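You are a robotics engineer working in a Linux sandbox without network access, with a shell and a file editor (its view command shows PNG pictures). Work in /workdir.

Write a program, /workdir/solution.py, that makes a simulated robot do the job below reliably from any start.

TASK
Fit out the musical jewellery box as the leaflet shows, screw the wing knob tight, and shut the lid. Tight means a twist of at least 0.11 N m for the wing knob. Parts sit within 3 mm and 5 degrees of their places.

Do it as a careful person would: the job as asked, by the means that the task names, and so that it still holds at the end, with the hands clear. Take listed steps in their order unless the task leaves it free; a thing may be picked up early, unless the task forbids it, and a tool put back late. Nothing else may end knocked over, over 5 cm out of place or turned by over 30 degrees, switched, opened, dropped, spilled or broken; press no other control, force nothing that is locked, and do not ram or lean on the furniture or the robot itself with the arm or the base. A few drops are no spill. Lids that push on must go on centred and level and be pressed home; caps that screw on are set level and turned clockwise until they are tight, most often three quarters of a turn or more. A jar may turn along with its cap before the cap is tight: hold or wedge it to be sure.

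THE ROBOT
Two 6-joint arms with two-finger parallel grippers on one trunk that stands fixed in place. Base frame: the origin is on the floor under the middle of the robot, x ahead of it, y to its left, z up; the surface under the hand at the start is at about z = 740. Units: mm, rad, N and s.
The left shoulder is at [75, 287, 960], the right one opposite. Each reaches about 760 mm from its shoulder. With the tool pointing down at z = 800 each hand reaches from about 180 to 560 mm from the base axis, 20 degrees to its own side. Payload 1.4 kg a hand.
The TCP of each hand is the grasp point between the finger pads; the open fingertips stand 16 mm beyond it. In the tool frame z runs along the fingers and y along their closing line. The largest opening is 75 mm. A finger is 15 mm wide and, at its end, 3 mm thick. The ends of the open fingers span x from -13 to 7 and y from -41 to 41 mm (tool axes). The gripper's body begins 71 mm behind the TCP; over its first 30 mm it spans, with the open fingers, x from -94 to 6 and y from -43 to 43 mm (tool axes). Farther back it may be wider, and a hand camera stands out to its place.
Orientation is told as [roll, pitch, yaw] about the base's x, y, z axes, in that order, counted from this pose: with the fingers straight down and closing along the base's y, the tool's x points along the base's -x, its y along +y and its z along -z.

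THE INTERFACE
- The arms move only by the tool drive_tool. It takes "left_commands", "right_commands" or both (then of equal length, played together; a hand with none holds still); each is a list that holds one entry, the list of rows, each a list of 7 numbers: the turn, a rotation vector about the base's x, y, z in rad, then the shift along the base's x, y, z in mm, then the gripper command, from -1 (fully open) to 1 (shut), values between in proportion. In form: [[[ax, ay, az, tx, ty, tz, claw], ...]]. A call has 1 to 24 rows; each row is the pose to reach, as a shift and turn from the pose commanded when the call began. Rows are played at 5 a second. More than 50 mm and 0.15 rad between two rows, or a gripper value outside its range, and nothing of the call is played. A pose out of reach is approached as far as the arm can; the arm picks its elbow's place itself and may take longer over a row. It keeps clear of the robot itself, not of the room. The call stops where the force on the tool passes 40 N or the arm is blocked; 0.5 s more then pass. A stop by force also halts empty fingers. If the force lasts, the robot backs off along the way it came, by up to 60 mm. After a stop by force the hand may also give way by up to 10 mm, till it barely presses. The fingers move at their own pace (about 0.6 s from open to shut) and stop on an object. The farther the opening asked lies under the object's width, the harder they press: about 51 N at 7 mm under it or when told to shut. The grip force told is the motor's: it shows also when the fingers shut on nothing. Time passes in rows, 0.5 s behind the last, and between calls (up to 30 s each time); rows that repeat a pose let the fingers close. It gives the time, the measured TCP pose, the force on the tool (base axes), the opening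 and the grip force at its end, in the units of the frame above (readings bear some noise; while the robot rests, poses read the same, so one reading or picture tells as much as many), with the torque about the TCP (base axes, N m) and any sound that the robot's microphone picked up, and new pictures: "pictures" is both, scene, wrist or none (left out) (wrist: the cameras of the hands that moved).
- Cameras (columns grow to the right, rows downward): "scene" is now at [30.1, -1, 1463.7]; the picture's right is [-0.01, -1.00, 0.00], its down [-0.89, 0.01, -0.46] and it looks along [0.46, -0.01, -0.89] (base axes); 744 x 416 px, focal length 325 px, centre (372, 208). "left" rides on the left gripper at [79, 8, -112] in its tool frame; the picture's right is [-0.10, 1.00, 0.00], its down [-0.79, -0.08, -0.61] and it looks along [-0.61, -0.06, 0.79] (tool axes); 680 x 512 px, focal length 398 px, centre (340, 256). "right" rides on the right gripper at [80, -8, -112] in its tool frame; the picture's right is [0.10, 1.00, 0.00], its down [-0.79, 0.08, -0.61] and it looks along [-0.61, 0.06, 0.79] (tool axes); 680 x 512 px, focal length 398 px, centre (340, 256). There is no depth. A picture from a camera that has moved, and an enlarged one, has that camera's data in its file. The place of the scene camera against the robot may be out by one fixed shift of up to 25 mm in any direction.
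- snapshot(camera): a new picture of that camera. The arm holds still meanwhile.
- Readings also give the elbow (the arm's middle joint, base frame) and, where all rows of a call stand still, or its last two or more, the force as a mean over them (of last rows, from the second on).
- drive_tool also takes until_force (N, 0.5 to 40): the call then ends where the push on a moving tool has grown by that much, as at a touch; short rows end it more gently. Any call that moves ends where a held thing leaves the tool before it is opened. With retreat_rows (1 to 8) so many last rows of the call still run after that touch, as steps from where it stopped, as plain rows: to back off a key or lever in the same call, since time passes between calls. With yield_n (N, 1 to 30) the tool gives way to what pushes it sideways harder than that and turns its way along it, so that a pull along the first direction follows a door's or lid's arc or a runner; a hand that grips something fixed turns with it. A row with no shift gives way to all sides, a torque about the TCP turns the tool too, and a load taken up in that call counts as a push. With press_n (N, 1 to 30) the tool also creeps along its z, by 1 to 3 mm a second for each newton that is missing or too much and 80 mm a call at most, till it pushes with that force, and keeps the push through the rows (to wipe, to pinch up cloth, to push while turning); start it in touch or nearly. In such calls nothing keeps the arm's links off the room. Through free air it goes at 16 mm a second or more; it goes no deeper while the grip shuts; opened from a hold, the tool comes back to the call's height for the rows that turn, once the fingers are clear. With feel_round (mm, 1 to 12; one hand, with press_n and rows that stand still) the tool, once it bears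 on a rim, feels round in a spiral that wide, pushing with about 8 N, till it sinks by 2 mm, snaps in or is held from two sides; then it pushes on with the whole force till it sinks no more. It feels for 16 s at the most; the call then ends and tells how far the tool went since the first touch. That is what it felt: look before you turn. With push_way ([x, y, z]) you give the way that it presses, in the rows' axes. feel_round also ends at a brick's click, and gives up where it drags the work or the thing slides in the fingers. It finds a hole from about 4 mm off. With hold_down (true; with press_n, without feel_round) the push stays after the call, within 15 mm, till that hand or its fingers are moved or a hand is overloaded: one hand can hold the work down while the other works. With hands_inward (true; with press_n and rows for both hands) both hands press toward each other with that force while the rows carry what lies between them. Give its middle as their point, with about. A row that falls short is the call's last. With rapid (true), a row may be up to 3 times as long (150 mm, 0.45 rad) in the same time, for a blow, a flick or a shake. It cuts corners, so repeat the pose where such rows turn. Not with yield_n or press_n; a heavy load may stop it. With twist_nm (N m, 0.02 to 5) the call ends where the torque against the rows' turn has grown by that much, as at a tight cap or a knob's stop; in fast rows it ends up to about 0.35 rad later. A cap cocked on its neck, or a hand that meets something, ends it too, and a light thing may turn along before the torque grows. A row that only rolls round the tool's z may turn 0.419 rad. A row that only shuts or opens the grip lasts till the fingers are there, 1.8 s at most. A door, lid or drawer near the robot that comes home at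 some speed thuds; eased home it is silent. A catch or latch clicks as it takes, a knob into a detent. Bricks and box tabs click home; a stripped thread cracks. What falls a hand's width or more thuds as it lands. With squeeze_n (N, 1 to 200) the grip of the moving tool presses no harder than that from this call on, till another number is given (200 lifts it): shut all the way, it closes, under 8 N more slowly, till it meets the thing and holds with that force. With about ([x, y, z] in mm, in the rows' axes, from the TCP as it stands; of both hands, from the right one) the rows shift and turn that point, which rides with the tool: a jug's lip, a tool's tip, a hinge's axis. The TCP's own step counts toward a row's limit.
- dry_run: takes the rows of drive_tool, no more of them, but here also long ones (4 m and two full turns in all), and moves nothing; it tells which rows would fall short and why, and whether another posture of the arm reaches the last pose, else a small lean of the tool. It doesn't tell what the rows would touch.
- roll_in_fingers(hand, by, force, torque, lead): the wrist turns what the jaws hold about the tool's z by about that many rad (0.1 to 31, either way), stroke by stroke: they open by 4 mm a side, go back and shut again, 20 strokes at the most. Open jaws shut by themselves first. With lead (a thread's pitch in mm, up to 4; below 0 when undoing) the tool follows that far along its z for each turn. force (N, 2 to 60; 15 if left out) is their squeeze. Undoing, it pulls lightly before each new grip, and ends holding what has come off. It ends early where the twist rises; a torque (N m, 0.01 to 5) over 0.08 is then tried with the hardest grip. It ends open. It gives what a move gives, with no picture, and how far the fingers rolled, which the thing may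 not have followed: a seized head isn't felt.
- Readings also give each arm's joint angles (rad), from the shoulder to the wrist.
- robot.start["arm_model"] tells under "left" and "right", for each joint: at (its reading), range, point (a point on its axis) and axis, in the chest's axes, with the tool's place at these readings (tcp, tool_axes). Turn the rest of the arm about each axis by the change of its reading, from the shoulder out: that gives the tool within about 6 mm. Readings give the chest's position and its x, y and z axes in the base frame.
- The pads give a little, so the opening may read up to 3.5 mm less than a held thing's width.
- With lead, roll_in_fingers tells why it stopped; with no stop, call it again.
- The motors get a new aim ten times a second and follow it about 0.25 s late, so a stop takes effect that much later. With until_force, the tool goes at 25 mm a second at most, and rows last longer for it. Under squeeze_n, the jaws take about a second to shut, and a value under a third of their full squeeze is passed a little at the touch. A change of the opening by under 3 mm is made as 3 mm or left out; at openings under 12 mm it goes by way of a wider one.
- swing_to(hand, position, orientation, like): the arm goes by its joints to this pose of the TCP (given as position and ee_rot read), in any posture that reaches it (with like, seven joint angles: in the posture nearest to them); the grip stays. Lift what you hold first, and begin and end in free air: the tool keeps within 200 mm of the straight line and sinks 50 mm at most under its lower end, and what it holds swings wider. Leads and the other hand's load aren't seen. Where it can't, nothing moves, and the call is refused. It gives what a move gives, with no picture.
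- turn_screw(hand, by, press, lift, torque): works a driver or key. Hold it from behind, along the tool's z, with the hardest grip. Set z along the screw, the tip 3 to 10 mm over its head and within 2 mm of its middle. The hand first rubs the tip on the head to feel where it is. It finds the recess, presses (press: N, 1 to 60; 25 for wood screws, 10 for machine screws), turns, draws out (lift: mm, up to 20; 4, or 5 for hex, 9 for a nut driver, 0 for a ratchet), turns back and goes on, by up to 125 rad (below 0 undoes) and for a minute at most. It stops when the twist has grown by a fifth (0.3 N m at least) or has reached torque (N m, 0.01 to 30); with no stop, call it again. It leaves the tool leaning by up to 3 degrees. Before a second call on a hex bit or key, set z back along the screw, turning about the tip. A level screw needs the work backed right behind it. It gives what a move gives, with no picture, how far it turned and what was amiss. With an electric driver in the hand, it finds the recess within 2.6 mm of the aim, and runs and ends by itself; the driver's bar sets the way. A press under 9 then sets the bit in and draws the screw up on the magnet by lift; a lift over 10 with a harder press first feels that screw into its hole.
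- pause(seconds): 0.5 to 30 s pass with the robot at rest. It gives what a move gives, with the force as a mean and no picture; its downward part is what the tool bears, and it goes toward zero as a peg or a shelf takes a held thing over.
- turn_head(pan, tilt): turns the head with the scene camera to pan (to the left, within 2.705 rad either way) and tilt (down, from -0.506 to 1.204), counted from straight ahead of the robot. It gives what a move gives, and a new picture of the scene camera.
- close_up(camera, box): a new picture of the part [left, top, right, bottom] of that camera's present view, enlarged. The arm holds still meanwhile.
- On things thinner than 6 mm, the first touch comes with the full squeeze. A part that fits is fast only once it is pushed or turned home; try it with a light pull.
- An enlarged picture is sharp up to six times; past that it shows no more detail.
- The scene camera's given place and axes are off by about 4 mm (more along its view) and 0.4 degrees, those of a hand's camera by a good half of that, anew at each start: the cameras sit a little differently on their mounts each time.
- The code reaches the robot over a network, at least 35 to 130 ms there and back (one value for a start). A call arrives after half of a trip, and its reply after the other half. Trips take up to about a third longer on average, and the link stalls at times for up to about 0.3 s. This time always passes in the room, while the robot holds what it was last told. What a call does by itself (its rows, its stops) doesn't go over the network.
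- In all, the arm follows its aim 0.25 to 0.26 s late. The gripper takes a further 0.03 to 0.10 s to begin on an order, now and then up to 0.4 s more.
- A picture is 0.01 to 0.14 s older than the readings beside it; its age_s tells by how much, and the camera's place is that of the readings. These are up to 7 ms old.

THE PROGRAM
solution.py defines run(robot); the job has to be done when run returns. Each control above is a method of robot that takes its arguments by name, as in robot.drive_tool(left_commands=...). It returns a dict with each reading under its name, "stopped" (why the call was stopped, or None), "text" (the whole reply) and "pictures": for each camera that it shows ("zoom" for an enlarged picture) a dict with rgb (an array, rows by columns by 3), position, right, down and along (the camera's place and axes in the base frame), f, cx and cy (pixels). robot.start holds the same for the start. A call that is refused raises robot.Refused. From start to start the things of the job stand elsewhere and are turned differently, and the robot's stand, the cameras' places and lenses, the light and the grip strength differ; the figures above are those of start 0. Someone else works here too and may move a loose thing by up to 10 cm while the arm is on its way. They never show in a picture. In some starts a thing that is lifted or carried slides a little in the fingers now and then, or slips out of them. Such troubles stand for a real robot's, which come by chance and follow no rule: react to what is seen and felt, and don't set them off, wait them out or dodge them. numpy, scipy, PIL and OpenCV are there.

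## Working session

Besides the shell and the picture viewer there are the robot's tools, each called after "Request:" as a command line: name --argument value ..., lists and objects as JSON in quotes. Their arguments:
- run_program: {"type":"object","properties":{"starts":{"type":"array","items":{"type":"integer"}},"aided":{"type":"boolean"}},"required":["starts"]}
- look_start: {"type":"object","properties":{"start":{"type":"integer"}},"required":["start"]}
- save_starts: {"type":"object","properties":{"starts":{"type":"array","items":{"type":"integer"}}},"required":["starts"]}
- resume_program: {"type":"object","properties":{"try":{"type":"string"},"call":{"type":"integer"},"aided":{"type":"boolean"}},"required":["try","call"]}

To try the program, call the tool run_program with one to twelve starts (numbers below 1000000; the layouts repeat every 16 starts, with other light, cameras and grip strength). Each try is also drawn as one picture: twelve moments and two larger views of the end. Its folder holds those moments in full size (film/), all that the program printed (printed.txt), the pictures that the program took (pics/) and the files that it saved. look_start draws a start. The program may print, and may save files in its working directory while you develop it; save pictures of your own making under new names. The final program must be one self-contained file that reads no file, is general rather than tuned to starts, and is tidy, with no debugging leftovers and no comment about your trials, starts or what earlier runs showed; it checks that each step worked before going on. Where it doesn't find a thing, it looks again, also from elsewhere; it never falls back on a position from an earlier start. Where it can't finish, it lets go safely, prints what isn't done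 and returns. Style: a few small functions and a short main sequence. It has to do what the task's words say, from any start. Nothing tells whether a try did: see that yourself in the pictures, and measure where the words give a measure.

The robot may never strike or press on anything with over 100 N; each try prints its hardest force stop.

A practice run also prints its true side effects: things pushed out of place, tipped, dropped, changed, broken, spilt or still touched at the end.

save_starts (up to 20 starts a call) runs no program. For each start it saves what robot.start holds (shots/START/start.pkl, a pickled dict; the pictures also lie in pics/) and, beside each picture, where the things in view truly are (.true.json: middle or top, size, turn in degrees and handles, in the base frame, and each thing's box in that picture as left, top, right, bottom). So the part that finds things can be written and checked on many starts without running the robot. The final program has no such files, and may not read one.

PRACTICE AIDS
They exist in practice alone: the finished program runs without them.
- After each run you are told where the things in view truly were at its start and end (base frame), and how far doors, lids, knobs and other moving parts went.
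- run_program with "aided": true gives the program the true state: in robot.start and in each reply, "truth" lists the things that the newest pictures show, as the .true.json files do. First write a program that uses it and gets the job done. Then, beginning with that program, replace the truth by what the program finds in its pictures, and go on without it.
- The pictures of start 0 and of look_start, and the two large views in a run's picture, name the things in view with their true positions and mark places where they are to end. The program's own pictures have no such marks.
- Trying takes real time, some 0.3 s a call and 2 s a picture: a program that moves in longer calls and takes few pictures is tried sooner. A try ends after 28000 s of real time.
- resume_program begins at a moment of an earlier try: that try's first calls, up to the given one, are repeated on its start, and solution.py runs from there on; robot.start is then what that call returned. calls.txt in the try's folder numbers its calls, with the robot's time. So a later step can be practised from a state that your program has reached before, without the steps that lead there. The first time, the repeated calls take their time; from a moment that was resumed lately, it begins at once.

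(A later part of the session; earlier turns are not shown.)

```bash
cd /workdir && cat src/i_bench.py src/g_stray.py
```

```text
class Bench:
    """The robot at the table, with what it knows of the things there."""

    def __init__(self, robot):
        self.link, self.things = Link(robot), kit()
        self.hands, self.box, self.ground = self.link.hands, self.things[0], np.zeros((0, 2))
        self.rise = None  # how much higher the head is than it is told to be
        self.home = None  # where the box stood, once it has been drawn away from there

    def other(self, hand):
        return self.hands[hand is self.hands[0]]

    def holding(self, thing):
        return next((hand for hand in self.hands if hand.load is thing), None)

    def contents(self):
        """The things that have been fitted into the box."""
        return [thing for thing in self.things if thing.holder is self.box and not thing.fallen]

    def seated(self, kind, seat):
        return next((t for t in self.contents() if t.kind is kind and norm((t.slot - seat)[:2, 3]) < 5), None)

    def standing(self, *without):
        """The things that stand somewhere known, but for these."""
        return [thing for thing in self.things if thing.pose is not None and thing not in without and not self.holding(thing)]

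    def missing(self):
        return [thing for thing in self.things if thing.pose is None and not self.holding(thing)]

    def obstacles(self, hand, *without):
        return [(STAND, move(*hand.shift))] + [(thing.kind.shape, thing.pose) for thing in self.standing(*without)]

    def spots(self, thing, count):
        """Some points of the table, well apart, where there is room for the thing."""
        others, chosen = self.standing(thing), []
        taken = np.vstack([apply(t.pose, t.kind.shape.points[::3])[:, :2] for t in others])
        free = [p for p in self.ground if np.linalg.norm(taken - p, axis=1).min() > thing.kind.shape.radius + 14
                and not any((abs(apply(inv(self.box.pose), (*p, TABLE))[:2] - (0, y)) < (112, 67)).all() for y in (0, 135))]
        for p in sorted(free, key=lambda p: norm((p[0] - 340, (abs(p[1]) - 170) / 2))):
            if len(chosen) < count and all(norm(p - q) > 90 for q in chosen):
                chosen.append(p)
        return chosen

    def place(self, thing, pose):
        """Takes note of where a thing is, and with it what is in it."""
        thing.pose = pose
        for part in self.things:
            if part.holder is thing:
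                part.pose = None if pose is None else pose @ part.slot

    def go(self, hand, T):
        other = self.other(hand)
        hand.resync()
        hand.follow(route(hand, T, self.obstacles(hand) + [(gripper(round(other.gap)), other.pose), (LENS, other.pose)]))

    def park(self, *hands):
        for hand in hands:
            s = SIDE[hand.side]
            T = flat(180, -520 * s, -0.9 * s, 980) @ turn('y', -0.45) @ DOWN
            if norm(between(hand.pose, T)[:3]) > 50:
                self.go(hand, T)

    def reach(self, hand, T):
        """Brings the hand over T, with the other one out of its way."""
        self.park(self.other(hand))
        self.go(hand, raised(T, LIFT))
        hand.jolt = (hand.jolt + JOLT) / 2

    def survey(self):
        """Finds the things anew from the head, and then the hands' errors."""
        self.park(*self.hands)
        views = scene_views(self.link)
        if self.rise is None:
            plan = scene_plan(views, 0)
            boxes = sightings(plan, hues(plan)['walnut'], JEWEL_BOX, OPEN_BOX, JEWEL_BOX.rests, 20)
            if not boxes:
                raise Trouble('the box is not to be seen')
            self.rise = TABLE - boxes[0][1][2, 3]
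        for thing in self.standing():
            if thing.kind is not LEAFLET_KIND:
                thing.pose, thing.glimpses = None, (*thing.glimpses[:thing.fallen], thing.pose)
        plan = scene_plan(views, self.rise)
        known = find(plan, [thing for thing in self.things if not self.holding(thing)])
        note('survey', [t.kind.name for t in self.things if t.pose is None])
        if self.box.pose is None:
            raise Trouble('the box is not to be seen')
        self.ground = known_ground(plan, known, self.standing())
        for hand in self.hands:
            if not hand.load:
                self.learn(hand)

    def learn(self, hand):
        """Finds, over the box, how the camera sits and how far the hand lies off its readings."""
        box = self.box.pose
        poses = (flat(*box[:2, 3], bearing(hand, box), 900) @ move(-back) @ turn('y', -lean) @ DOWN
                 for back, lean in ((70, 0.2), (130, 0.5), (190, 0.8)))
        T = next((T for T in poses if leeway(hand.solve(T)) > 0), None)
        if T is None:
            return
        self.park(self.other(hand))
        hand.grip(75)
        self.go(hand, T)
        if not hand.learnt:
            hand.calibrate([View(self.link.robot.start['pictures'][hand.side]), hand.look()])
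        T, support = locate(hand.anchored(hand.look()), laden(self.box, self.things), box, (20, 20, 20, 0.06, 0.06, 0.06), 40,
                            [(0, 0, z, 0, 0, yaw) for z in (-12, 12) for yaw in (-0.07, 0, 0.07)])
        note('learn', hand.side, support, between(box, T))
        if support > 0.45:
            hand.correct(box @ inv(T) @ hand.pose)
            hand.learnt = True
        elif not hand.learnt:
            self.place(self.box, None)
            raise Trouble('the box is not where it was')

    def peer(self, spot):
        """Looks for the missing things round a spot of the table, if a free hand gets there."""
        ways, (x, y) = [], spot[:2, 3]
        for hand in (hand for hand in self.hands if not hand.load):
            poses = [flat(x, y, bearing(hand, spot)) @ move(-75 * lean) @ turn('y', -lean) for lean in (0, 0.4, 0.8)]
            poses += [flat(x + 60, y, yaw) for yaw in (-1.5, 1.5)]
            ways += [(effort(hand, T, [LIFT]) + 0.3 * (k > 2), hand, T) for k, M in enumerate(poses) for T in [raised(M, 20) @ DOWN]
                     if clearance(raised(T, LIFT), 75, self.obstacles(hand)) > 5]
        cost, hand, T = min(ways, key=lambda way: way[0], default=[np.inf] * 3)
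        if cost < np.inf:
            self.reach(hand, T)
            plan = plan_of([hand.anchored(hand.look())])
            rows, columns = np.indices(plan.mask.shape)
            plan.mask &= np.hypot(columns - plan.centre[0], rows - plan.centre[1]) < 1.9 * plan.f
            find(plan, [thing for thing in self.things if not self.holding(thing)])
            note('scan', hand.side, T[:2, 3].round(), [t.kind.name for t in self.things if t.pose is None])

    def views_round(self, points, anchor):
        """Views of these points from two sides and from the head, each posed by what it shows of the anchor."""
        spot, views = move(*points.mean(0)), []
        ways = [(hand, flat(*spot[:2, 3], bearing(hand, spot), TABLE + 45) @ move(-75 * lean) @ turn('y', -lean) @ turn('z', roll) @ DOWN)
                for hand in self.hands if not hand.load for lean in (0, 0.35, 0.7) for roll in (0, -0.7, 0.7, -1.4, 1.4)]
        for hand, T in sorted((way for way in ways if effort(*way, [LIFT]) < 6), key=lambda way: effort(*way, [LIFT]) - abs(way[1][1, 0])):
            if len(views) < 2 and all(norm((raised(T, LIFT) @ hand.mount)[:3, 3] - view.eye) > 75 for view in views):
                hand.grip(75)
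                self.reach(hand, T)
                views.append(hand.anchored(self.sight(hand, anchor, 20)))
        self.park(*self.hands)
        view = head_view(self.link, np.vstack([points, apply(anchor.pose, anchor.kind.shape.corners)]))
        view.pose = raised(view.pose, self.rise)
        T, support = locate(view, laden(anchor, self.things), anchor.pose, (20, 20, 1, 0.003, 0.003, 0.03), 30)
        view.pose = anchor.pose @ inv(T) @ view.pose
        note('head anchor', support, between(anchor.pose, T))
        return views + [view] * (support > 0.35)

    def rummage(self, thing):
        """Looks for a thing that has fallen on or beside others."""
        def distance(other):
            return np.linalg.norm((apply(other.pose, other.kind.shape.points) - middle)[:, :2], axis=1).min()

        spot, reach = thing.glimpses[0], thing.kind.shape.radius + ROLL_AWAY
        middle = apply(spot, thing.kind.shape.middle)
        near = [other for other in self.standing() if other.kind.colour and distance(other) < reach + 30]
        anchors = [other for other in near if other.kind in (JEWEL_BOX, DIVIDER_RACK, PARTS_REST) and distance(other) < reach]
        if anchors:
            anchor = min(anchors, key=lambda other: distance(other) - other.kind.shape.radius / 3)
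            views = self.views_round(block(-reach, reach, -reach, reach, TABLE, TABLE + 30) + (*middle[:2], 0), anchor)
            merit, T = stray(views, [(other.kind.shape, other.pose) for other in near], thing.kind, spot)
            note('rummage', thing.kind.name, anchor.kind.name, merit, between(anchor.pose, T))
            if merit > 0.3:
                thing.holder, thing.slot, thing.pose = anchor, inv(anchor.pose) @ T, T

    def look_round(self):
        """Looks for whatever is missing: where it fell, then from the head."""
        for thing in self.missing():
            if thing.fallen and thing.glimpses and self.box.pose is not None:
                self.rummage(thing)
        if self.missing():
            self.survey()

    def search(self, sought):
        """Looks closely where anything is glimpsed, then under the robot's stand and elsewhere, till one of these things is found."""
        raster = [move(x, y) for x, step in ((200, 100), (380, 150), (520, 150)) for y in range(450, -451, -step)]
        seen = []
        while all(thing.pose is None for thing in sought) and len(seen) < 40:
            spots = [T for T in sum(((thing.holder or thing).glimpses for thing in sought), ()) + tuple(raster)
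                     if all(norm((T - M)[:2, 3]) > 40 for M in seen)]
            if not spots:
                break
            seen.append(spots[0])
            self.peer(spots[0])
        for thing in sought:
            thing.glimpses = thing.glimpses[:thing.fallen]

    def fetchable(self, kind):
        """The handiest loose thing of this kind, but first one that is held or has fallen; looks for it if need be."""
        loose = [thing for thing in self.things if thing.kind is kind and thing not in self.contents()]
        for thing in filter(self.holding, loose):
            return thing
        sought = [thing for thing in loose if thing.fallen] or loose
        if all(thing.pose is None for thing in sought):
            self.look_round()
            self.search(sought)
        found = [thing for thing in sought if thing.pose is not None]
        if not found:
            sought[0].fallen = not kind.plank or sought[0].fallen
            raise Trouble(f'no {kind.name} is to be seen')
        return min(found, key=lambda thing: norm((thing.pose - self.box.pose)[:2, 3]))

    def sight(self, hand, thing, reach):
        """Looks at a thing that stands level; mends its place, the hand's height and tilt, and the pose of the load."""
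        view = hand.look()
        near = [t for t in self.standing() if t.kind.colour and norm((t.pose - thing.pose)[:2, 3]) < 130]
        if hand.load:
            view.blockers = [(t.kind.shape, inv(hand.pose) @ t.pose, -1) for t in near]
            hand.check_load(view)
        hand.anchored(view).blockers += [(hand.form, hand.pose @ hand.held, 2)] if hand.load else []
        view.blockers += [(t.kind.shape, t.pose, 1.5) for t in near if t is not thing and not (t.holder is thing and t.kind.plank)]
        T, support = thing.pose, 0
        for doubt, yaws in ((reach, [0]), (reach + 15, (0, -0.13, 0.13, -0.26) if thing is self.box else [0])):
            if support < 0.55:
                spread = np.array([0, 0, 0.5, 0.003, 0.003, 0]) + doubt * np.array([1, 1, 0.15, 0.0005, 0.0005, 0.005])
                M, merit = locate(view, laden(thing, self.things), thing.pose, spread, doubt, [(0, 0, 0, 0, 0, yaw) for yaw in yaws])
                if merit > support + 0.1 * (support > 0.35):
                    T, support = M, merit
        note('sight', thing.kind.name, support, between(thing.pose, T))
        if support < (0.4 if thing is self.box else 0.35):
            thing.mislay()
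            self.place(thing, None)
            raise Trouble(f'the {thing.kind.name} is not where it was')
        self.place(thing, nudge(thing.pose, between(thing.pose, T) * (1, 1, 0, 0, 0, 1)))
        hand.correct(thing.pose @ inv(T) @ hand.pose)
        return view

    def inspect(self, hand, part, reach=4):
        """The pose in which the hand's camera sees a part in the box, and how well that is borne out."""
        view = hand.anchored(self.sight(hand, self.box, 6))
        view.blockers += [(BOX, self.box.pose, -1)] + [(t.kind.shape, t.pose, 0.5) for t in self.contents() if t is not part]
        if part.kind.twist:
            variants = [(0, 0, 0, 0, 0, yaw) for yaw in np.radians(range(-90, 90, 18))]
        else:
            tipping = part.pose[:3, 1] / part.kind.shape.radius
            variants = [(0, 0, z, *way * z * tipping) for z in (0, 6, 13) for way in (BOTH if part.kind.plank and z else [0])]
        T, support = locate(view, part.kind.shape, part.pose, (1.5, 1.5, 3, 0.03, 0.03, 0.05 + part.kind.twist, 0.6), reach, variants)
        note('inspect', part.kind.name, support, between(part.pose, T))
        return T, support


# ---------------------------------------------------------------- finding things that have fallen among others

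ROLL_AWAY = 54  # how far from under the place of its fall a thing is sought
SHIFTS = np.arange(-ROLL_AWAY, ROLL_AWAY + 1, 3)


class Relief:
    """The heights of known shapes, at every mm round a spot."""

    def __init__(self, known, spot, reach):
        self.corner = np.round(spot[:2, 3]) - reach
        grid = self.corner + np.moveaxis(np.indices((2 * reach + 1,) * 2), 0, -1)
        self.heights = np.full(grid.shape[:2], TABLE, np.float32)
        for T, planes in ((T, planes) for shape, T in known for planes in shape.planes):
            normals = planes[:, :3] @ T[:3, :3].T
            under = normals[:, 2] < -1e-3
            z = (normals @ T[:3, 3] - planes[:, 3] - grid @ normals[:, :2].T) / np.where(under, normals[:, 2], normals[:, 2] + 2e-3)
            top = z[..., ~under].min(-1)
            np.maximum(self.heights, top, self.heights, where=top > z[..., under].max(-1), casting='unsafe')

    def cells(self, points):
        return tuple(np.moveaxis(np.clip(np.round(points[..., :2] - self.corner), 0, len(self.heights) - 1).astype(int), -1, 0))

    def lift(self, points):
        """How far the points have to be raised to rest on the relief."""
        return (self.heights[self.cells(points)] - points[:, 2]).max()

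    def lifts(self, points):
        """The same for each of several sets of points, shifted along x and y by each of the SHIFTS."""
        windows = sliding_window_view(self.heights, (2 * ROLL_AWAY + 1,) * 2)[..., ::3, ::3]
        return (windows[self.cells(points - ROLL_AWAY)] - points[..., 2, None, None].astype(np.float32)).max(-3)


def discount(view, known, width):
    """Lets the known shapes hide things in the view, and masks their own edges by so many pixels."""
    view.blockers = view.blockers + [(shape, T, -1) for shape, T in known]
    drawn = np.zeros(view.mask.shape, bool)
    for shape, T in known:
        _, _, uv, normal = outline(view, shape, T)
        for along in range(-3, 4):
            drawn[tuple((uv + along * normal[:, ::-1] * (1, -1)).round().astype(int).T[::-1])] = True
    view.mask = view.mask & ~ndimage.binary_dilation(drawn, iterations=width)


class Clues:
    """What a view shows, besides the known shapes, of a thing of some kind that lies on their relief."""

    def __init__(self, view, known, relief, kind):
        x, y = relief.corner + len(relief.heights) // 2
        self.plan, self.share = plan_of([view], area=(x - 240, x + 240, y - 240, y + 240)), kind.share
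        self.colour = hues(self.plan)[kind.colour]
        self.plan.mask = ndimage.minimum_filter(self.plan.mask, 5)
        discount(self.plan, known, 2)
        mask, self.plan.mask, self.plan.blockers = self.plan.mask, np.ones_like(self.plan.mask), []
        edges = ndimage.maximum_filter(np.where(mask, edge_maps(self.plan.tone), UNSEEN), (1, 3, 3))
        self.edges = ndimage.gaussian_filter(edges, (0, 1, 1))
        self.cover = np.zeros(mask.shape)  # the height at which each ray meets the relief
        pixels = np.moveaxis(np.indices(mask.shape)[::-1], 0, -1)
        for z in np.arange(TABLE + 4, relief.heights.max(), 3):
            self.cover[relief.heights[relief.cells(self.plan.on_level(pixels, z))].reshape(mask.shape) > z] = z

    def at(self, points):
        """The rows and columns of the points in the plan, and which of the points show."""
        col, row = np.moveaxis(np.clip(self.plan.project(points).round().astype(int), 0, self.plan.size - 1), -1, 0)
        return row, col, self.cover[row, col] < points[..., 2] + 2

    def rate(self, shape, T, shifts):
        """How well the edges, and how well the colour, bear out the shape at T under each of these shifts."""
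        _, points, _, normal = outline(self.plan, shape, T)
        if len(points) < 10:
            return np.full(len(shifts), UNSEEN), np.ones(len(shifts))
        points, (sector, weight) = points[::1 + len(points) // 60], rarity(normal[::1 + len(points) // 60])
        row, col, shown = self.at(points + shifts[:, None])
        edges = np.average(np.where(shown, self.edges[sector, row, col], UNSEEN), 1, weight)
        row, col, shown = self.at(0.6 * points + 0.4 * apply(T, shape.middle) + shifts[:, None])
        return edges, 0.5 + 0.5 * np.minimum(1, ((self.colour[row, col] & shown).sum(1) + 1) / (self.share * shown.sum(1) + 1))


def core(shape, rest):
    """Points of a shape, drawn in from its sides as it lies in that way, so that it slips into tight openings."""
    points = shape.points[np.unique(np.round(shape.points / 4), axis=0, return_index=True)[1]]
    return points - (points - shape.middle) * np.minimum(2.5 * (1 - abs(rest[2, :3])) / (shape.high - shape.middle), 1)


def landings(kind, relief, spot):
    """The poses in which a thing may come to rest near a spot, as pairs of one pose and the shifts of that."""
    shape = kind.shape
    for rest in (move(), *(rest for rest in ways_to_lie(shape) if rest[2, 2] < 0.9)):
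        centred, points = move(*-apply(rest, shape.middle)) @ rest, core(shape, rest)
        half = np.ptp(apply(rest, shape.corners), axis=0) / 2
        pitches, rolls = (np.clip(np.array([-17, -10, -4, 0, 4, 10, 17]) / max(size, 20), -0.75, 0.75) for size in half[:2])
        for yaw in np.arange(0, np.pi * (2 - kind.twofold), min(0.3, 4.5 / norm(half[:2]))):
            poses = np.array([[flat(*spot[:2, 3], yaw, TABLE + 20) @ turn('y', pitch) @ turn('x', roll) @ centred for roll in rolls] for pitch in pitches])
            lifts = relief.lifts(points @ poses[..., :3, :3].swapaxes(2, 3) + poses[..., None, :3, 3])
            steady = lifts < ndimage.minimum_filter(lifts, (3, 3, 1, 1)) + 0.3
            for i, j in np.argwhere(steady.any((2, 3))):
                yield poses[i, j], np.c_[SHIFTS[np.argwhere(steady[i, j])], lifts[i, j][steady[i, j]]]


def stray(views, known, kind, spot):
    """The merit and the pose of the best fit of a thing that lies anyhow among known shapes, near the pose that it fell from."""
    shape, guesses = kind.shape, []
    middle = move(*apply(spot, shape.middle))
    relief = Relief(known, middle, int(shape.radius + ROLL_AWAY + 30))
    clues = [Clues(view, known, relief, kind) for view in views]
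    coarse = Shape(shape.solids, max(1.5, shape.radius / 20), shape.crease)
    for view in views:
        discount(view, known, 3)
    for T, shifts in landings(kind, relief, middle):
        edges, colour = np.mean([clue.rate(coarse, T, shifts) for clue in clues], axis=0)
        guesses.append(((edges * colour).max(), move(*shifts[(edges * colour).argmax()]) @ T))

    def merit(T, support):
        shown = np.mean([len(outline(view, shape, T)[0]) / len(shape.edges(apply(inv(T), view.eye))) for view in views])
        colour = np.mean([clue.rate(coarse, T, np.zeros((1, 3)))[1] for clue in clues])
        return support * shown ** 0.3 * colour * np.exp(-(relief.lift(apply(T, core(shape, T))) / 7) ** 2)

    fits = [refine(views, shape, T, (3, 3, 2, 0.12, 0.12, 0.1), (8, 6, 4, 3, 2))[:2] for _, T in sorted(guesses, key=lambda guess: -guess[0])[:40]]
    return max(((merit(*fit), fit[0]) for fit in fits), key=lambda fit: fit[0])
```

```bash
cd /workdir && cat src/d_models.py src/e_kit.py src/m_main.py
```

```text
# ---------------------------------------------------------------- the gripper and the kit

TIP = 15.7
FINGER = ((TIP, -5.9, 6.2, 2.68), (-14.1, -27.6, 8.5, 6.1), (-51.3, -51.3, 8.5, 21.5), (-69, -64, 8.5, 21.6))
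RAIL = block(-94, 4, -58, 58, -80, -66)
LENS = Shape([lathe([(35, -165), (55, -135), (55, -95), (35, -65)], 80, 0, 8)], 15)  # the room that the robot keeps round a camera


def fingers(gap, sections=FINGER):
    """Both fingers in the tool frame, from their sections: z, least x, greatest x and thickness."""
    rings = [[(x, gap / 2 + y, z) for x, y in ((a, 0), (b, 0), (b, thick), (a, 0.8 * thick))]
             for z, a, b, thick in sections]
    return [np.array(p + q) * (1, side, 1) for side in (1, -1) for p, q in zip(rings, rings[1:])]


@cache
def gripper(gap):
    """The fingers, and with some room to spare the rail, the wrist and the camera."""
    return Shape(fingers(gap) + [block(-96, 11, -gap / 2 - 26, gap / 2 + 26, -80, -66), block(-98, 10, -58, 58, -108, -76),
                                 lathe([(42, -108), (62, -140), (62, -240)], -44, 0, 10),
                                 block(0, 108, -25, 25, -142, -106)], step=8)


HINGE = move(0, 67.45, 34)
BOX = Shape([block(-105, 105, -60, 60, 0, 6)]
            + [block(-112, 112, 60 * s, 67 * s, 0, 34) for s in BOTH]
            + [block(105 * s, 112 * s, -60, 60, 0, 34) for s in BOTH]
            + [block(a, b, 57 * s, 60 * s, 6, 31) for s in BOTH for a, b in ((-102, -38.2), (-31.8, 31.8), (38.2, 102))]
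            + [block(102 * s, 105 * s, 3.2 * t, 60 * t, 6, 31) for s in BOTH for t in BOTH]
            + [lathe([(2.3, 6), (2.3, 13.3), (1.5, 17.3)], 21 * s, 37.5, 12) for s in BOTH]
            + [lathe([(1.8, 71.3 * s - 10), (1.8, 71.3 * s + 10)], 35, 67, 12)[:, ::-1] for s in BOTH], step=3)
LID = Shape([block(-112, 112, a, b, 0, 33) for a, b in ((-134.45, -127.55), (-7.3, -0.45))]
            + [block(105 * s, 112 * s, -127.55, -7.3, 0, 33) for s in BOTH]
            + [block(-105, 105, a, b, 29.6, 33) for a, b in ((-127.55, -117.6), (-17.5, -7.3))]
            + [block(95.2 * s, 105 * s, -117.6, -17.5, 29.6, 33) for s in BOTH], step=4)


def lid_at(angle):
    return HINGE @ turn('x', -angle)


@cache
def with_lid(angle):
    return joined((BOX, move()), (LID, lid_at(angle)))


OPEN_BOX = with_lid(np.pi)
CONTENTS = Shape([block(-104, 104, -59, 59, 0, 37.5), block(-14, 14, 24, 51, 37.5, 60)], 10)
LONG_DIVIDER = Shape([plank([(-102.8, 0), (102.8, 0), (104.6, 1.8), (104.6, 12.5), (-104.6, 12.5), (-104.6, 1.8)]),
                      plank([(31.9, 12.5), (31.9, 23.5), (30.7, 26), (-30.7, 26), (-31.9, 23.5), (-31.9, 12.5)])]
                     + [plank([(38.1, 12.5), (104.6, 12.5), (104.6, 26), (39.3, 26), (38.1, 23.5)]) * (s, 1, 1)
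                        for s in BOTH], step=1.5)
SHORT_DIVIDER = Shape([plank([(-59.5, 13.3), (59.5, 13.3), (59.5, 26), (-59.5, 26)])]
                      + [plank([(3, 0), (57.7, 0), (59.5, 1.8), (59.5, 13.3), (3, 13.3)]) * (s, 1, 1) for s in BOTH],
                      step=1.5)
RACK = Shape([block(-45, 45, -62.5, 62.5, 0, 8)]
             + [block(-45, 45, y + 3.1 * s, y + 9.1 * s, 8, 15) for y in (-45, 0, 45) for s in BOTH], step=3)
MOVEMENT = Shape([slab(56, 44, 2, [(0, 0), (0, 4)], 2), lathe([(13, 4), (13, 22), (12, 23)], 0, 8),
                  lathe([(2.55, 23), (2.55, 34), (1.7, 35)], 0, 8, 12),
                  lathe([(5.55, -16.7), (5.55, 16.7)], 11.7, -14.4, 16)[:, ::-1]]
                 + [disc(3, 21 * s, 8, 4) for s in BOTH]
                 + [block(18.9 * s, 23.1 * s, -20, -9, 4, 22.9) for s in BOTH], step=1.5)
COVER = Shape([slab(62, 52.4, 2.2, [(0, 0), (0, 4.8)], 2), disc(3.4, 0, 8, 4.8)], step=1.5)
KNOB = Shape([lathe([(6, 0), (6, 12), (5, 13)]), disc(2.85, 0, 0, -0.05, 12), block(-8.5, 8.5, -2, 2, 13.1, 22)]
             + [lathe([(7.5, -2.03), (7.5, 2.03)], 8.5 * s, 18.5)[:, [0, 2, 1]] for s in BOTH], step=1)
ROLL = Shape([slab(20.7, 53, 2, [(0, 0), (0, 17.6)], 2), slab(20.7, 53.3, 9.5, [(0, 17.6)] + rounding(6, 31.5, 1), 3)],
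             step=1.5, crease=170)
PILLOW = Shape([slab(62, 49, 8.8, rounding(6.1, 0, -1) + rounding(5.8, 34, 1), 3)], step=2)
PAD = Shape([slab(62, 51.8, 1, [(0, 0), (0, 29.2)], 2)]
            + [disc(1.95, 14.2 * i, 13.2 * j, 29.6, 8) for i in (-1.5, -0.5, 0.5, 1.5) for j in (-1, 0, 1)], step=2)
REST = Shape([slab(130, 60, 1.5, [(0, 0), (0, 5)], 1)], step=3)
LEAFLET = Shape([np.array([(x, y + k, z) for x in (-210, 210) for y, z in ((0, 0), (130, 265)) for k in (0, 4)], float)],
                step=5)
STAND = Shape([block(-200, 167, -430, 430, 805, 875)] + [lathe([(65, 875), (65, 1020)], 60, 300 * s, 12) for s in BOTH],
              step=15)


# ---------------------------------------------------------------- the job

def pinch(x, y, z, across, width, approach=move()):
    """Fingertips that come down to a point of a thing and close across its x or y on that width."""
    return move(x, y, z) @ approach @ turn('z', np.pi / 2 * (across == 'x')) @ DOWN, width


def by_edges(x):
    """The pinches, that far from its middle, for a divider that lies flat."""
    return tuple(pinch(x * end, 1.3 * face, 13, 'y', 26, turn('x', face * np.pi / 2)) for end in BOTH for face in BOTH)


def by_faces(height):
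    """The pinch for a block that lies on a side."""
    return (pinch(0, 0, height / 2, 'y', height, turn('x', np.pi / 2)),)


@dataclass(frozen=True, eq=False)
class Kind:
    """How a sort of thing looks and how it is handled."""
    name: str
    shape: Shape
    colour: str = ''
    patch: float = 0  # the width of its patch of that colour
    share: float = 0  # of its silhouette that has the colour, at least
    merit: float = 0.47  # of a fit that is believed, at least
    pinches: tuple = ()
    squeeze: float = 50
    play: float = 0  # how far a pinch may be shifted along the pads
    odd_pinches: tuple = ()  # for where the plain ones can't be had
    stray_pinches: tuple = ()  # for when it has fallen
    entry: float = 25.5  # the height over its seat at which it has to be in line
    drop: float = 0  # the greatest height over its seat at which it may be let go
    proud: float = 4.5  # how far a corner may seem to stand up when it sits well
    twist: float = 0  # the turn that makes it fast on its seat
    tolls: tuple = (8, 8)  # the cost of a change of hands on the way to the table, and to its seat
    twofold: bool = False  # whether it looks the same after half a turn
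    rests: tuple = (move(),)  # the ways in which it lies at the start
    plank: bool = False  # whether it is long and thin, and stands badly by itself


@dataclass(eq=False)
class Thing:
    kind: Kind
    pose: np.ndarray = None  # None while it isn't known
    holder: 'Thing' = None  # the rack or the box that it is in
    slot: np.ndarray = None  # its pose on the holder
    lookout: tuple = None  # a hand, and its pose on the box, for a look at the thing in there, till it is seen to sit well
    fallen: bool = False  # whether it may lie in any way
    glimpses: tuple = ()  # places where it may be, while it isn't known
    failures: tuple = ()  # hands, each with a pose at which its work on the thing went wrong
    presses: int = 0  # how often it has been pressed home since it was let go
    refusals: tuple = ()  # for each of the last strokes at which it would not turn, the pose of the box before it

    def lose(self, spot):
        """Takes note that the thing lies in some way near that spot."""
        self.pose, self.holder, self.fallen, self.glimpses = None, None, True, (spot,)

    def mislay(self):
        """Takes note that the thing isn't as it was thought to be."""
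        if self.fallen and self.pose is not None:
            self.holder, self.glimpses = None, (*self.glimpses[:1], self.pose)
        self.pose = None


SOFT = 5  # the squeeze for things that give
JEWEL_BOX = Kind('box', OPEN_BOX, 'walnut', 200, 0.3, 0.42)
LEAFLET_KIND = Kind('leaflet', LEAFLET)
DIVIDER_RACK = Kind('rack', RACK, 'wood', 110, 0.35)
PARTS_REST = Kind('rest', REST, 'wood', 60, 0.2, twofold=True)
LONG = Kind('long divider', LONG_DIVIDER, 'wood', 40, 0.4, 0.55, (pinch(0, 0, 12, 'y', 5.1),), play=14,
            stray_pinches=by_edges(70), twofold=True, plank=True)
SHORT = Kind('short divider', SHORT_DIVIDER, 'wood', 40, 0.4, 0.55, tuple(pinch(27 * s, 0, 12, 'y', 5.1) for s in BOTH),
             play=12, stray_pinches=by_edges(30), twofold=True, plank=True)
WORKS = Kind('movement', MOVEMENT, 'brass', 35, 0.12, 0.47, (pinch(0, 8, 14, 'x', 26),), entry=11,
             odd_pinches=tuple(pinch(0, 8, 14, 'x', 26, turn('z', yaw)) for yaw in (-0.6, -0.3, 0.3, 0.6)),
             stray_pinches=(pinch(0, 0, 12, 'y', 41),))
PLATE = Kind('cover', COVER, 'brass', 50, 0.4, 0.55, (pinch(0, 0, 1, 'x', 62),), 25, 8, entry=12, drop=6, proud=3.5,
             rests=(move(z=14), move()), stray_pinches=(pinch(0, 0, 2.4, 'x', 62), pinch(0, 0, 2.4, 'y', 52.4),
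                                                        *(pinch(22 * s, 0, 2.4, 'y', 4.8, turn('x', np.pi / 2)) for s in BOTH)))
BY_FOOT = [pinch(0, 0, 3, 'x', 12, turn('z', roll) @ move(y=10 * abs(roll) - 5) @ turn('x', -108 * DEG)) for roll in (0, -0.25, 0.25)]
WING_KNOB = Kind('wing knob', KNOB, 'steel', 25, 0.1, 0.43, (pinch(0, 0, 15.5, 'y', 4), BY_FOOT[0]), 30, odd_pinches=tuple(BY_FOOT[1:]),
                 entry=2.1, twist=80 * DEG, tolls=(14, np.inf), twofold=True, rests=(move(z=9.9) @ turn('x', 108 * DEG), move()))
RING_ROLL = Kind('ring roll', ROLL, 'burgundy', 30, 0.4, 0.56, (pinch(0, 0, 19, 'y', 53), pinch(0, 0, 12, 'x', 20.7)),
                 SOFT, stray_pinches=by_faces(31.5), drop=17, twofold=True)
CUSHION = Kind('pillow', PILLOW, 'cream', 50, 0.25, 0.6, (pinch(0, 0, 19, 'y', 49), pinch(0, 0, 19, 'x', 62)),
               SOFT, 18, stray_pinches=by_faces(34), drop=16, twofold=True)
EARRING_PAD = Kind('earring pad', PAD, 'black', 55, 0.5, 0.5, (pinch(0, 0, 19, 'y', 51.8), pinch(0, 0, 19, 'x', 62)),
                   SOFT, 18, stray_pinches=by_faces(29.2), drop=16, twofold=True)

FLOOR, BAY = 6.2, 69.8  # the height of the box's floor, and how far out the middles of its end bays lie
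SEATS = [(LONG, move(z=FLOOR)), *((SHORT, flat(35 * s, 0, np.pi / 2, FLOOR)) for s in BOTH), (WORKS, move(0, 29.5, FLOOR)),
         (PLATE, move(0, 29.5, 29.2)), (WING_KNOB, move(0, 37.5, 39.1)),
         *((RING_ROLL, move(x - BAY, -29.7, FLOOR)) for x in (-21.3, 21.3, 0)), (EARRING_PAD, move(BAY, -29.7, FLOOR)),
         *((CUSHION, move(BAY * s, 29.7, FLOOR)) for s in (-1, 1))]


def laden(thing, things):
    """The shape of a thing together with the dividers that are in it."""
    riders = [(t.kind.shape, t.slot) for t in things if t.holder is thing and t.kind.plank]
    return joined((thing.kind.shape, move()), *riders) if riders else thing.kind.shape


def kit():
    """The things on the table, the box first."""
    rack = Thing(DIVIDER_RACK)
    return [Thing(JEWEL_BOX), Thing(LEAFLET_KIND), rack,
            *(Thing(kind, holder=rack, slot=move(0, y, 8.05)) for kind, y in ((LONG, 45), (SHORT, 0), (SHORT, -45))),
            *map(Thing, (PARTS_REST, PLATE, WORKS, CUSHION, CUSHION, EARRING_PAD, *[RING_ROLL] * 3, WING_KNOB))]


# ---------------------------------------------------------------- recovering from trouble

TRIES = 6


def back_off(hand):
    """Draws the tool away from its work, stepping aside where the way is barred; empty fingers open a little first."""
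    if hand.pose[0, 3] < 200 and abs(hand.pose[1, 3]) > 480:
        return
    if not hand.load and hand.gap < 60:
        hand.grip(hand.gap + 12)
    for aside in (None, move(z=25), move(0, -25 * SIDE[hand.side], 8), move(-25, 0, 8), move(25, 0, 8)):
        try:
            if aside is not None:
                hand.glide(aside @ hand.pose, 6)
            T = hand.pose
            back = 45 * (not hand.load and (T[2, 3] > TABLE + LIFT or tilt(T) > 45 * DEG))
            hand.rise(np.clip(TABLE + 120 - (T @ move(z=-back))[2, 3], 0, LIFT), back)
            break
        except Trouble as trouble:
            print(trouble)
    hand.resync()


def recover(bench, keep):
    """Frees the hands; a load stays in the fingers only if it is to be kept and is seen to sit well."""
    for hand in sorted(bench.hands, key=lambda hand: bool(hand.load)):
        back_off(hand)
    if bench.box.pose is None:
        bench.survey()
    for hand in bench.hands:
        if hand.load:
            try:
                hand.check_load(hand.look())
            except Trouble:
                keep = False
            if not keep:
                put_aside(bench, hand)


def attempt(bench, step):
    """Carries out a step, and after trouble tries again; true once it is done."""
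    trouble = None
    for count in range(TRIES):
        try:
            if trouble:
                recover(bench, keep=count % 3 > 0)
            if bench.box.pose is None or trouble:
                bench.look_round()
            step(bench)
            return True
        except Exception as error:
            trouble = error
            print(trouble)
            note('TROUBLE', trouble if isinstance(trouble, Trouble) else __import__('traceback').format_exc())
            tell(bench, None)
    return False


def stand_clear(bench):
    recover(bench, keep=False)
    bench.park(*bench.hands)


# ---------------------------------------------------------------- the main sequence

def steps():
    for kind, seat in SEATS:
        verb, step = ('screw on', screw_on) if kind.twist else ('fit', fit)
        yield f'{verb} the {kind.name}', partial(step, kind=kind, seat=seat)
    yield 'shut the lid', shut
    yield 'put the box back', push_back


def run(robot):
    bench, todo = Bench(robot), list(steps())
    while todo and attempt(bench, todo[0][1]):
        todo.pop(0)
    attempt(bench, stand_clear)
    print('not done: ' + ', '.join(name for name, _ in todo) if todo else 'done')
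```

```bash
cd /workdir && cat src/f_hand.py src/k_knob.py
```

```text
class Trouble(Exception):
    """A step went wrong, and things may no longer be where they were."""


class Link:
    """The robot, with its latest readings and its hands."""

    def __init__(self, robot):
        self.robot, self.state = robot, robot.start
        self.hands = [Hand(self, side) for side in SIDE]

    def call(self, name, **arguments):
        try:
            reply = getattr(self.robot, name)(**arguments)
        except self.robot.Refused as refusal:
            raise Trouble(f'{name} was refused: {refusal}')
        if 'left_position' in reply:
            self.state = reply
        for hand in self.hands if reply.get('stopped') else ():  # a stop leaves both hands commanded to where they are
            hand.aim = hand.read
        return reply


class Hand:
    """One arm with its camera.

    The joints stick and give, so they are aimed past their goals. The tool lies off its readings; what
    the camera shows of that is kept as an offset of the wrist's joints and a shift."""

    def __init__(self, link, side):
        self.link, self.side = link, side
        self.aim, self.in_step, self.claw, self.learnt = self.read, True, -1.0, False
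        self.offset, self.shift, self.jolt = np.zeros(6), np.zeros(3), np.array([JOLT, JOLT])
        self.mount = inv(self.read) @ View(link.state['pictures'][side]).pose
        self.load = self.held = None  # the thing in the fingers and its pose in the tool frame
        self.grasped, self.width = None, 0.0  # that pose as it was meant, and the width that is pinched

    def reading(self, name):
        return self.link.state[f'{self.side}_{name}']

    @property
    def read(self):
        T = move(*self.reading('position'))
        T[:3, :3] = Rotation.from_euler('xyz', self.reading('ee_rot')).as_matrix()
        return T @ DOWN

    @property
    def q(self):
        return joints(self.side, self.read)

    @property
    def gap(self):
        return self.reading('finger_gap')

    @property
    def pose(self):
        return self.place(self.q)

    @property
    def form(self):
        """The shape of the load, which may be squashed between the fingers."""
        kind = self.load.kind
        return squashed(kind.shape, abs(self.held[1, :3]).argmax(), round(self.gap / self.width, 2) if kind.squeeze == SOFT else 1)

    def place(self, q):
        return move(*self.shift) @ forward(self.side, q + self.offset)

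    def solve(self, T):
        return joints(self.side, move(*-self.shift) @ T) - self.offset

    def correct(self, T):
        """Takes note that the tool truly is at T."""
        q = self.q
        self.offset[3:] = np.array(wrist_angles(self.side, SIDE[self.side] * q[0], T)) - q[3:] - (q[1] + q[2], 0, 0)
        self.shift += T[:3, 3] - self.pose[:3, 3]

    def resync(self):
        """After a move that was cut short, agrees with the robot again on the commanded pose; needs free air."""
        if not self.in_step:
            self.aim = self.read
            self.link.call('swing_to', hand=self.side, position=self.reading('position'), orientation=self.reading('ee_rot'))
            self.in_step = True

    def drive(self, poses, **options):
        """One call that takes the tool through these commanded poses."""
        rows = [[*np.roll(between(self.aim, T), 3).tolist(), self.claw] for T in poses]
        reply = self.link.call('drive_tool', **{f'{self.side}_commands': [rows]}, **options)
        fault = reply['stopped'] or next((reply[key] for key in reply if 'out of reach' in key), None)
        self.aim, self.in_step = (self.read, False) if fault else (poses[-1], self.in_step)
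        gone = 'left the tool' in str(fault)
        if self.load and (gone or self.gap < 0.5 * self.width):
            thing, self.load = self.load, None
            thing.lose(self.pose @ self.held)
            raise Trouble(f'the {thing.kind.name} has slipped out')
        if fault and not gone:
            raise Trouble(f'a move was cut short: {fault}')

    def play(self, aims):
        """Takes the arm through these aims for its joints."""
        poses = [off_stand(forward(self.side, np.clip(q, LOW + 0.005, HIGH - 0.005)), self.gap) for q in aims]
        while poses:
            rows = [self.aim]
            while poses and len(rows) < 25:
                d = between(rows[-1], poses[0])
                n = int(max(norm(d[:3]) / 48, norm(d[3:]) / 0.145)) + 1
                rows.append(nudge(rows[-1], d / n) if n > 1 else poses.pop(0))
            self.drive(rows[1:])

    def follow(self, path, press=0.0):
        """Follows a path of joint angles, aiming ahead by what friction holds back, and to press down with so many N."""
        path = np.array(path)
        if (path < LOW - 0.04).any() or (path > HIGH + 0.04).any():
            raise Trouble(f'the {self.side} hand does not reach there')
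        ahead = path[np.minimum(np.arange(len(path)) + 2, len(path) - 1)] - np.vstack([self.q, path[:-1]])
        aims = path + 0.85 * SLACK * np.clip(ahead / 0.002, -1, 1) + [strain(self.side, q, (0, 0, -press)) for q in path]
        self.play([*aims, aims[-1]])

    def glide(self, T, step=10.0, press=0.0):
        """Goes to T along a straight line, at most step mm a row."""
        start = self.pose
        d = between(start, T)
        n = int(max(norm(d[:3]) / step, norm(d[3:]) / (0.005 * step))) + 1
        self.follow([self.solve(nudge(start, d * (k + 1) / n)) for k in range(n)], press)

    def tap(self, error, point):
        """Moves a point of the tool by a few mm with one jerk, too short for a sticking joint to slip far."""
        q, weights = self.q, np.array([1, 1, 0.7, 45, 45, 80])
        effects = levers(self.side, q, point) * weights
        wanted = np.linalg.solve(effects @ effects.T + np.diag([10, 10, 90, 10, 10, 10]) ** 2, effects @ (error * weights))
        wanted *= min(1, 0.014 / (abs(wanted).max() + 1e-9))
        way = np.sign(wanted) * (abs(wanted) * np.linalg.norm(effects, axis=1) > 0.25)
        side = (way < 0).astype(int), np.arange(6)
        jerk = way * (self.jolt[side] + abs(wanted) / YIELD)
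        while norm(between(self.aim, forward(self.side, q + jerk))[:3]) > 47.5 and jerk[1:3].any():
            jerk[1 + (abs(jerk[2]) > 0)] = 0
        self.play([q + jerk, q])
        self.jolt[side] += 0.55 * abs(np.sign(jerk)) * way * (q + wanted - self.q) / np.maximum(YIELD, 0.3)
        self.jolt = np.clip(self.jolt, JOLT - 0.016, JOLT + 0.014)

    def settle(self, T, within, point=move(z=TIP), over=(0, 0)):
        """Taps a point of the tool to within so many mm of its place at T, or of the shoulder's arc at these heights over it.

        Gives the distance that is left."""
        for count in range(12):
            error, arc = between(self.pose @ point, T @ point), levers(self.side, self.q, point)[1]
            error += arc / arc[2] * np.clip(-error[2], *over)
            if norm(error * (1, 1, 0.4, 15, 15, 60)) < within * (1 + 0.04 * count):
                break
            self.tap(error, point)
        return norm(error[:3])

    def dip(self, depth, point):
        """Lowers the tool by the shoulder alone; the other joints stick, so that it keeps to a known arc."""
        q = self.q
        swing = np.eye(6)[1] * (np.sign(depth) * SLACK[1] - depth / levers(self.side, q, point)[1, 2])
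        self.play([q + share * swing for share in (0.4, 0.55, 0.7, 0.85, 1, 1)])

    def peck(self, place, point, over=5):
        """Lowers a point of the tool lightly through a place from over it; gives the height over there at which it comes to rest."""
        def height():
            return (self.pose @ point - place)[2, 3]

        if height() < over - 1:
            self.dip(height() - over - 3, point)
        self.settle(place @ inv(point), 0.45, point, (over - 1, over + 6))
        before = between(place, self.pose @ point)  # dev
        self.dip(height() + np.clip(-levers(self.side, self.q, point)[1, 2] / 36, 8, 14), point)
        note('peck', before, between(place, self.pose @ point), self.reading('contact_force')[2], self.reading('torque'))
        return height()

    def rise(self, height, back=0):
        """Draws the tool back and up, and in or out as far as the arm needs for that."""
        ways = [move(*apply(turn('z', SIDE[self.side] * self.q[0]), (-inward, 0, share * height))) @ self.pose @ move(z=-share * back)
                for share in (1, 0.6, 0.3, 0) for inward in (0, 15, -15, 35, -35, 70)]
        self.glide(max(ways, key=lambda M: min(leeway(self.solve(M)), 0)), 8)

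    def grip(self, gap, squeeze=200):
        """Sets the fingers and waits till they have come to rest."""
        self.claw = float(np.clip(1 - gap / 37.5, -1, 1))
        for _ in range(7):
            before = self.gap
            self.drive([self.aim], squeeze_n=squeeze)
            if abs(self.gap - gap) < 1.5 or abs(self.gap - before) < 0.4 and self.reading('finger_force') > 0.3 * min(squeeze, 20):
                break

    def slacken(self):
        """Takes the strain off the joints."""
        self.play([self.q])

    def look(self):
        """A view from the camera, posed in the tool frame, with the fingers masked."""
        view = View(self.link.call('snapshot', camera=self.side)['pictures'][self.side])
        view.pose = self.mount
        view.mask = ~ndimage.maximum_filter(view.silhouette(Shape(fingers(self.gap + 3.5) + [RAIL], 50), np.eye(4)), 9)
        return view

    def anchored(self, view):
        """That view posed in the base frame, where the robot's stand may hide things."""
        view.pose, view.blockers = self.pose @ self.mount, [(STAND, move(*self.shift), 3)]
        return view

    def seize(self, thing, hold):
        self.slacken()
        self.grip(0, thing.kind.squeeze)
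        note('seize', self.gap, hold.width)
        if not hold.width * (0.6 if thing.kind.squeeze == SOFT else 0.92) - 2.5 < self.gap < hold.width + 4:
            thing.mislay()
            raise Trouble(f'the fingers missed the {thing.kind.name}')
        self.load, self.held, self.grasped, self.width = thing, inv(hold.askew), inv(hold.grasp), hold.width

    def check_load(self, view):
        """Sees how the load sits in the fingers; bare steel may not show against the table."""
        T, support = locate(view, self.form, self.grasped, (2, 0.5, 1.5, 0.012, 0.012 if self.load.kind.plank else 0.04, 0.02, 0.6), 6,
                            [np.zeros(6), between(self.grasped, self.held)])
        if support < 0.5:
            slid, better = locate(view, self.form, self.held, (6, 0.5, 5, 0.02, 0.15, 0.03, 0.6), 12,
                                  [(0, 0, 0, 0, angle, 0) for angle in (0, -0.2, 0.2)])
            note('slid', support, better, between(self.grasped, slid))
            if better > max(support + 0.12, 0.35):
                self.grasped, T, support = slid, slid, better
        note('held', support, between(self.grasped, T))
        if support > (0.42 if self.load.kind.plank else 0.25):
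            self.held = T
        elif self.load.kind.colour != 'steel':
            raise Trouble(f'the {self.load.kind.name} has slipped')

    def calibrate(self, views):
        """Finds how the camera sits on its mount from views of the open fingers."""
        shape, spread = Shape(fingers(75, FINGER[:3]), 1.5, 170), (3, 3, 3, 0.01, 0.01, 0.01)
        for view in views:
            view.pose, view.mask = self.mount, np.ones_like(view.mask)
            view.blockers = [(Shape([block(-70, 20, -70, 70, -60, -46)], 50), np.eye(4), 0)]
        guesses = [np.eye(4)] + [T for view in views for T in slide_onto(view, shape, np.eye(4), 6, grain=0.6, keep=2)]
        fits = [refine(views, shape, T, spread, (8, 6, 4, 3, 2, 2), np.eye(4)) for T in guesses]
        self.mount = inv(max(fits, key=lambda fit: fit[1])[0]) @ self.mount


# ---------------------------------------------------------------- the wing knob

TIGHT = 0.17  # N m of twist beyond that of the free-running knob
ROLLS = np.linspace(0, np.pi, 13)  # the rolls in a stroke at which the twist is read
LAG = 60 * DEG  # how far the wings may trail the fingers and still be taken between them


def spanner(knob, hand, lean):
    """The pose of fingertips that stand over the knob, leaning outward, and the gap that its wings need."""
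    gap = 14 + 8 * np.tan(lean)
    T = flat(*knob[:2, 3], bearing(hand, knob), knob[2, 3] + 16 + (gap / 2 - 2) * np.sin(lean))
    return T @ turn('y', -lean) @ DOWN @ move(z=3 - TIP), gap


def stroke_plan(bench, knob):
    """The hand, the lean and the first roll for the easiest half turns of the knob."""
    def cost(hand, lean, first):
        poses = [spanner(knob.pose, hand, lean)[0] @ turn('z', first + roll) for roll in ROLLS[::2]]
        room = min(leeway(hand.solve(raised(T, height))) for T in poses for height in (-5, 30))
        free = room > 0.03 and all(clearance(T, 44, bench.obstacles(hand, knob)) > 2 for T in poses)
        return (0.1 / room) ** 2 + (lean / 0.25) ** 2 + (norm((hand.pose - knob.pose)[:3, 3]) > 150) if free else np.inf

    plan = min(product(bench.hands, np.radians(range(0, 36, 5)), np.radians((-110, -90, -70))), key=lambda plan: cost(*plan))
    if cost(*plan) == np.inf:
        raise Trouble('no hand can turn the wing knob')
    return plan


def stroke(hand, path, usual):
    """Rolls the tool along the rest of a path, reading the twist; true if that rises by enough over the usual one."""
    for (start, end), twists in zip(pairwise(path), usual):
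        hand.follow(np.linspace(start, end, 3)[1:])
        twist = abs(hand.reading('torque') @ hand.read[:3, 2])
        if twist > np.median(twists or 0.12) + TIGHT:
            note('tight', len(usual), twist, twists)
            return True
        twists.append(twist)
    note('stroke', [round(float(u[-1]), 2) for u in usual if u])
    return False


def rehearse(bench, hand, tools):
    """Goes through the poses of a stroke in the air, backward; gives what the joints are off by, against the first pose."""
    paths = []
    bench.reach(hand, tools()[-1])
    for k in (-1, len(ROLLS) // 2, 0):
        hand.follow(np.linspace(hand.q, hand.solve(raised(tools()[k], 30)), 16)[1:])
        bench.sight(hand, bench.box, 15 if k < 0 else 8)
        paths.append(np.array([hand.solve(T) for T in tools()]))
    shares = np.array([np.interp(ROLLS, ROLLS[::6], row) for row in np.eye(3)[::-1]])
    return (shares[..., None] * paths).sum(0) - paths[-1]


def tighten(bench, knob):
    """Screws the knob down by half turns, its wings loose between the fingers, till it refuses twice or takes the box along."""
    hand, lean, first = stroke_plan(bench, knob)
    note('strokes', hand.side, lean / DEG, first / DEG)

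    def tools():
        return [spanner(knob.pose, hand, lean)[0] @ turn('z', first + roll) for roll in ROLLS]

    hand.grip(44)
    mend, usual = rehearse(bench, hand, tools), [[] for _ in ROLLS]
    note('mend', [between(T, hand.place(hand.solve(T) + d)) for T, d in zip(tools(), mend)][6], [between(T, hand.place(hand.solve(T) + d)) for T, d in zip(tools(), mend)][12])
    for _ in range(30):
        found, support = bench.inspect(hand, knob)
        if support < 0.35:
            knob.lose(knob.pose)
            raise Trouble('the wing knob is not on its stud')
        height = np.clip(knob.slot[2, 3] + 0.3 * (found - knob.pose)[2, 3] - 0.3, 34, 39)
        knob.slot = flat(*knob.slot[:2, 3], heading(inv(bench.box.pose) @ found), height)
        knob.pose = bench.box.pose @ knob.slot
        if len(knob.refusals) > 1 or any(between(bench.box.pose, before)[5] > 2.5 * DEG for before in knob.refusals):
            hand.rise(30)
            return
        wings = inv(tools()[0]) @ found
        start = np.searchsorted(ROLLS, (np.arctan2(wings[1, 0], wings[0, 0]) + LAG) % np.pi - LAG)
        path = [hand.solve(T) for T in tools()] + mend
        hand.follow([*np.linspace(hand.q, path[0], 4)[1:], *path[1:start + 1]])
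        hand.grip(spanner(knob.pose, hand, lean)[1])
        knob.refusals = (*knob.refusals, bench.box.pose) if stroke(hand, path[start:], usual[start:]) else ()
        hand.slacken()
        hand.grip(44)
        note('start', int(start))
        hand.follow(path[np.argmin(np.linalg.norm(path - hand.q, axis=1))::-1])
    raise Trouble('the wing knob does not get tight')


def screw_on(bench, kind, seat):
    tighten(bench, fit(bench, kind, seat))
```

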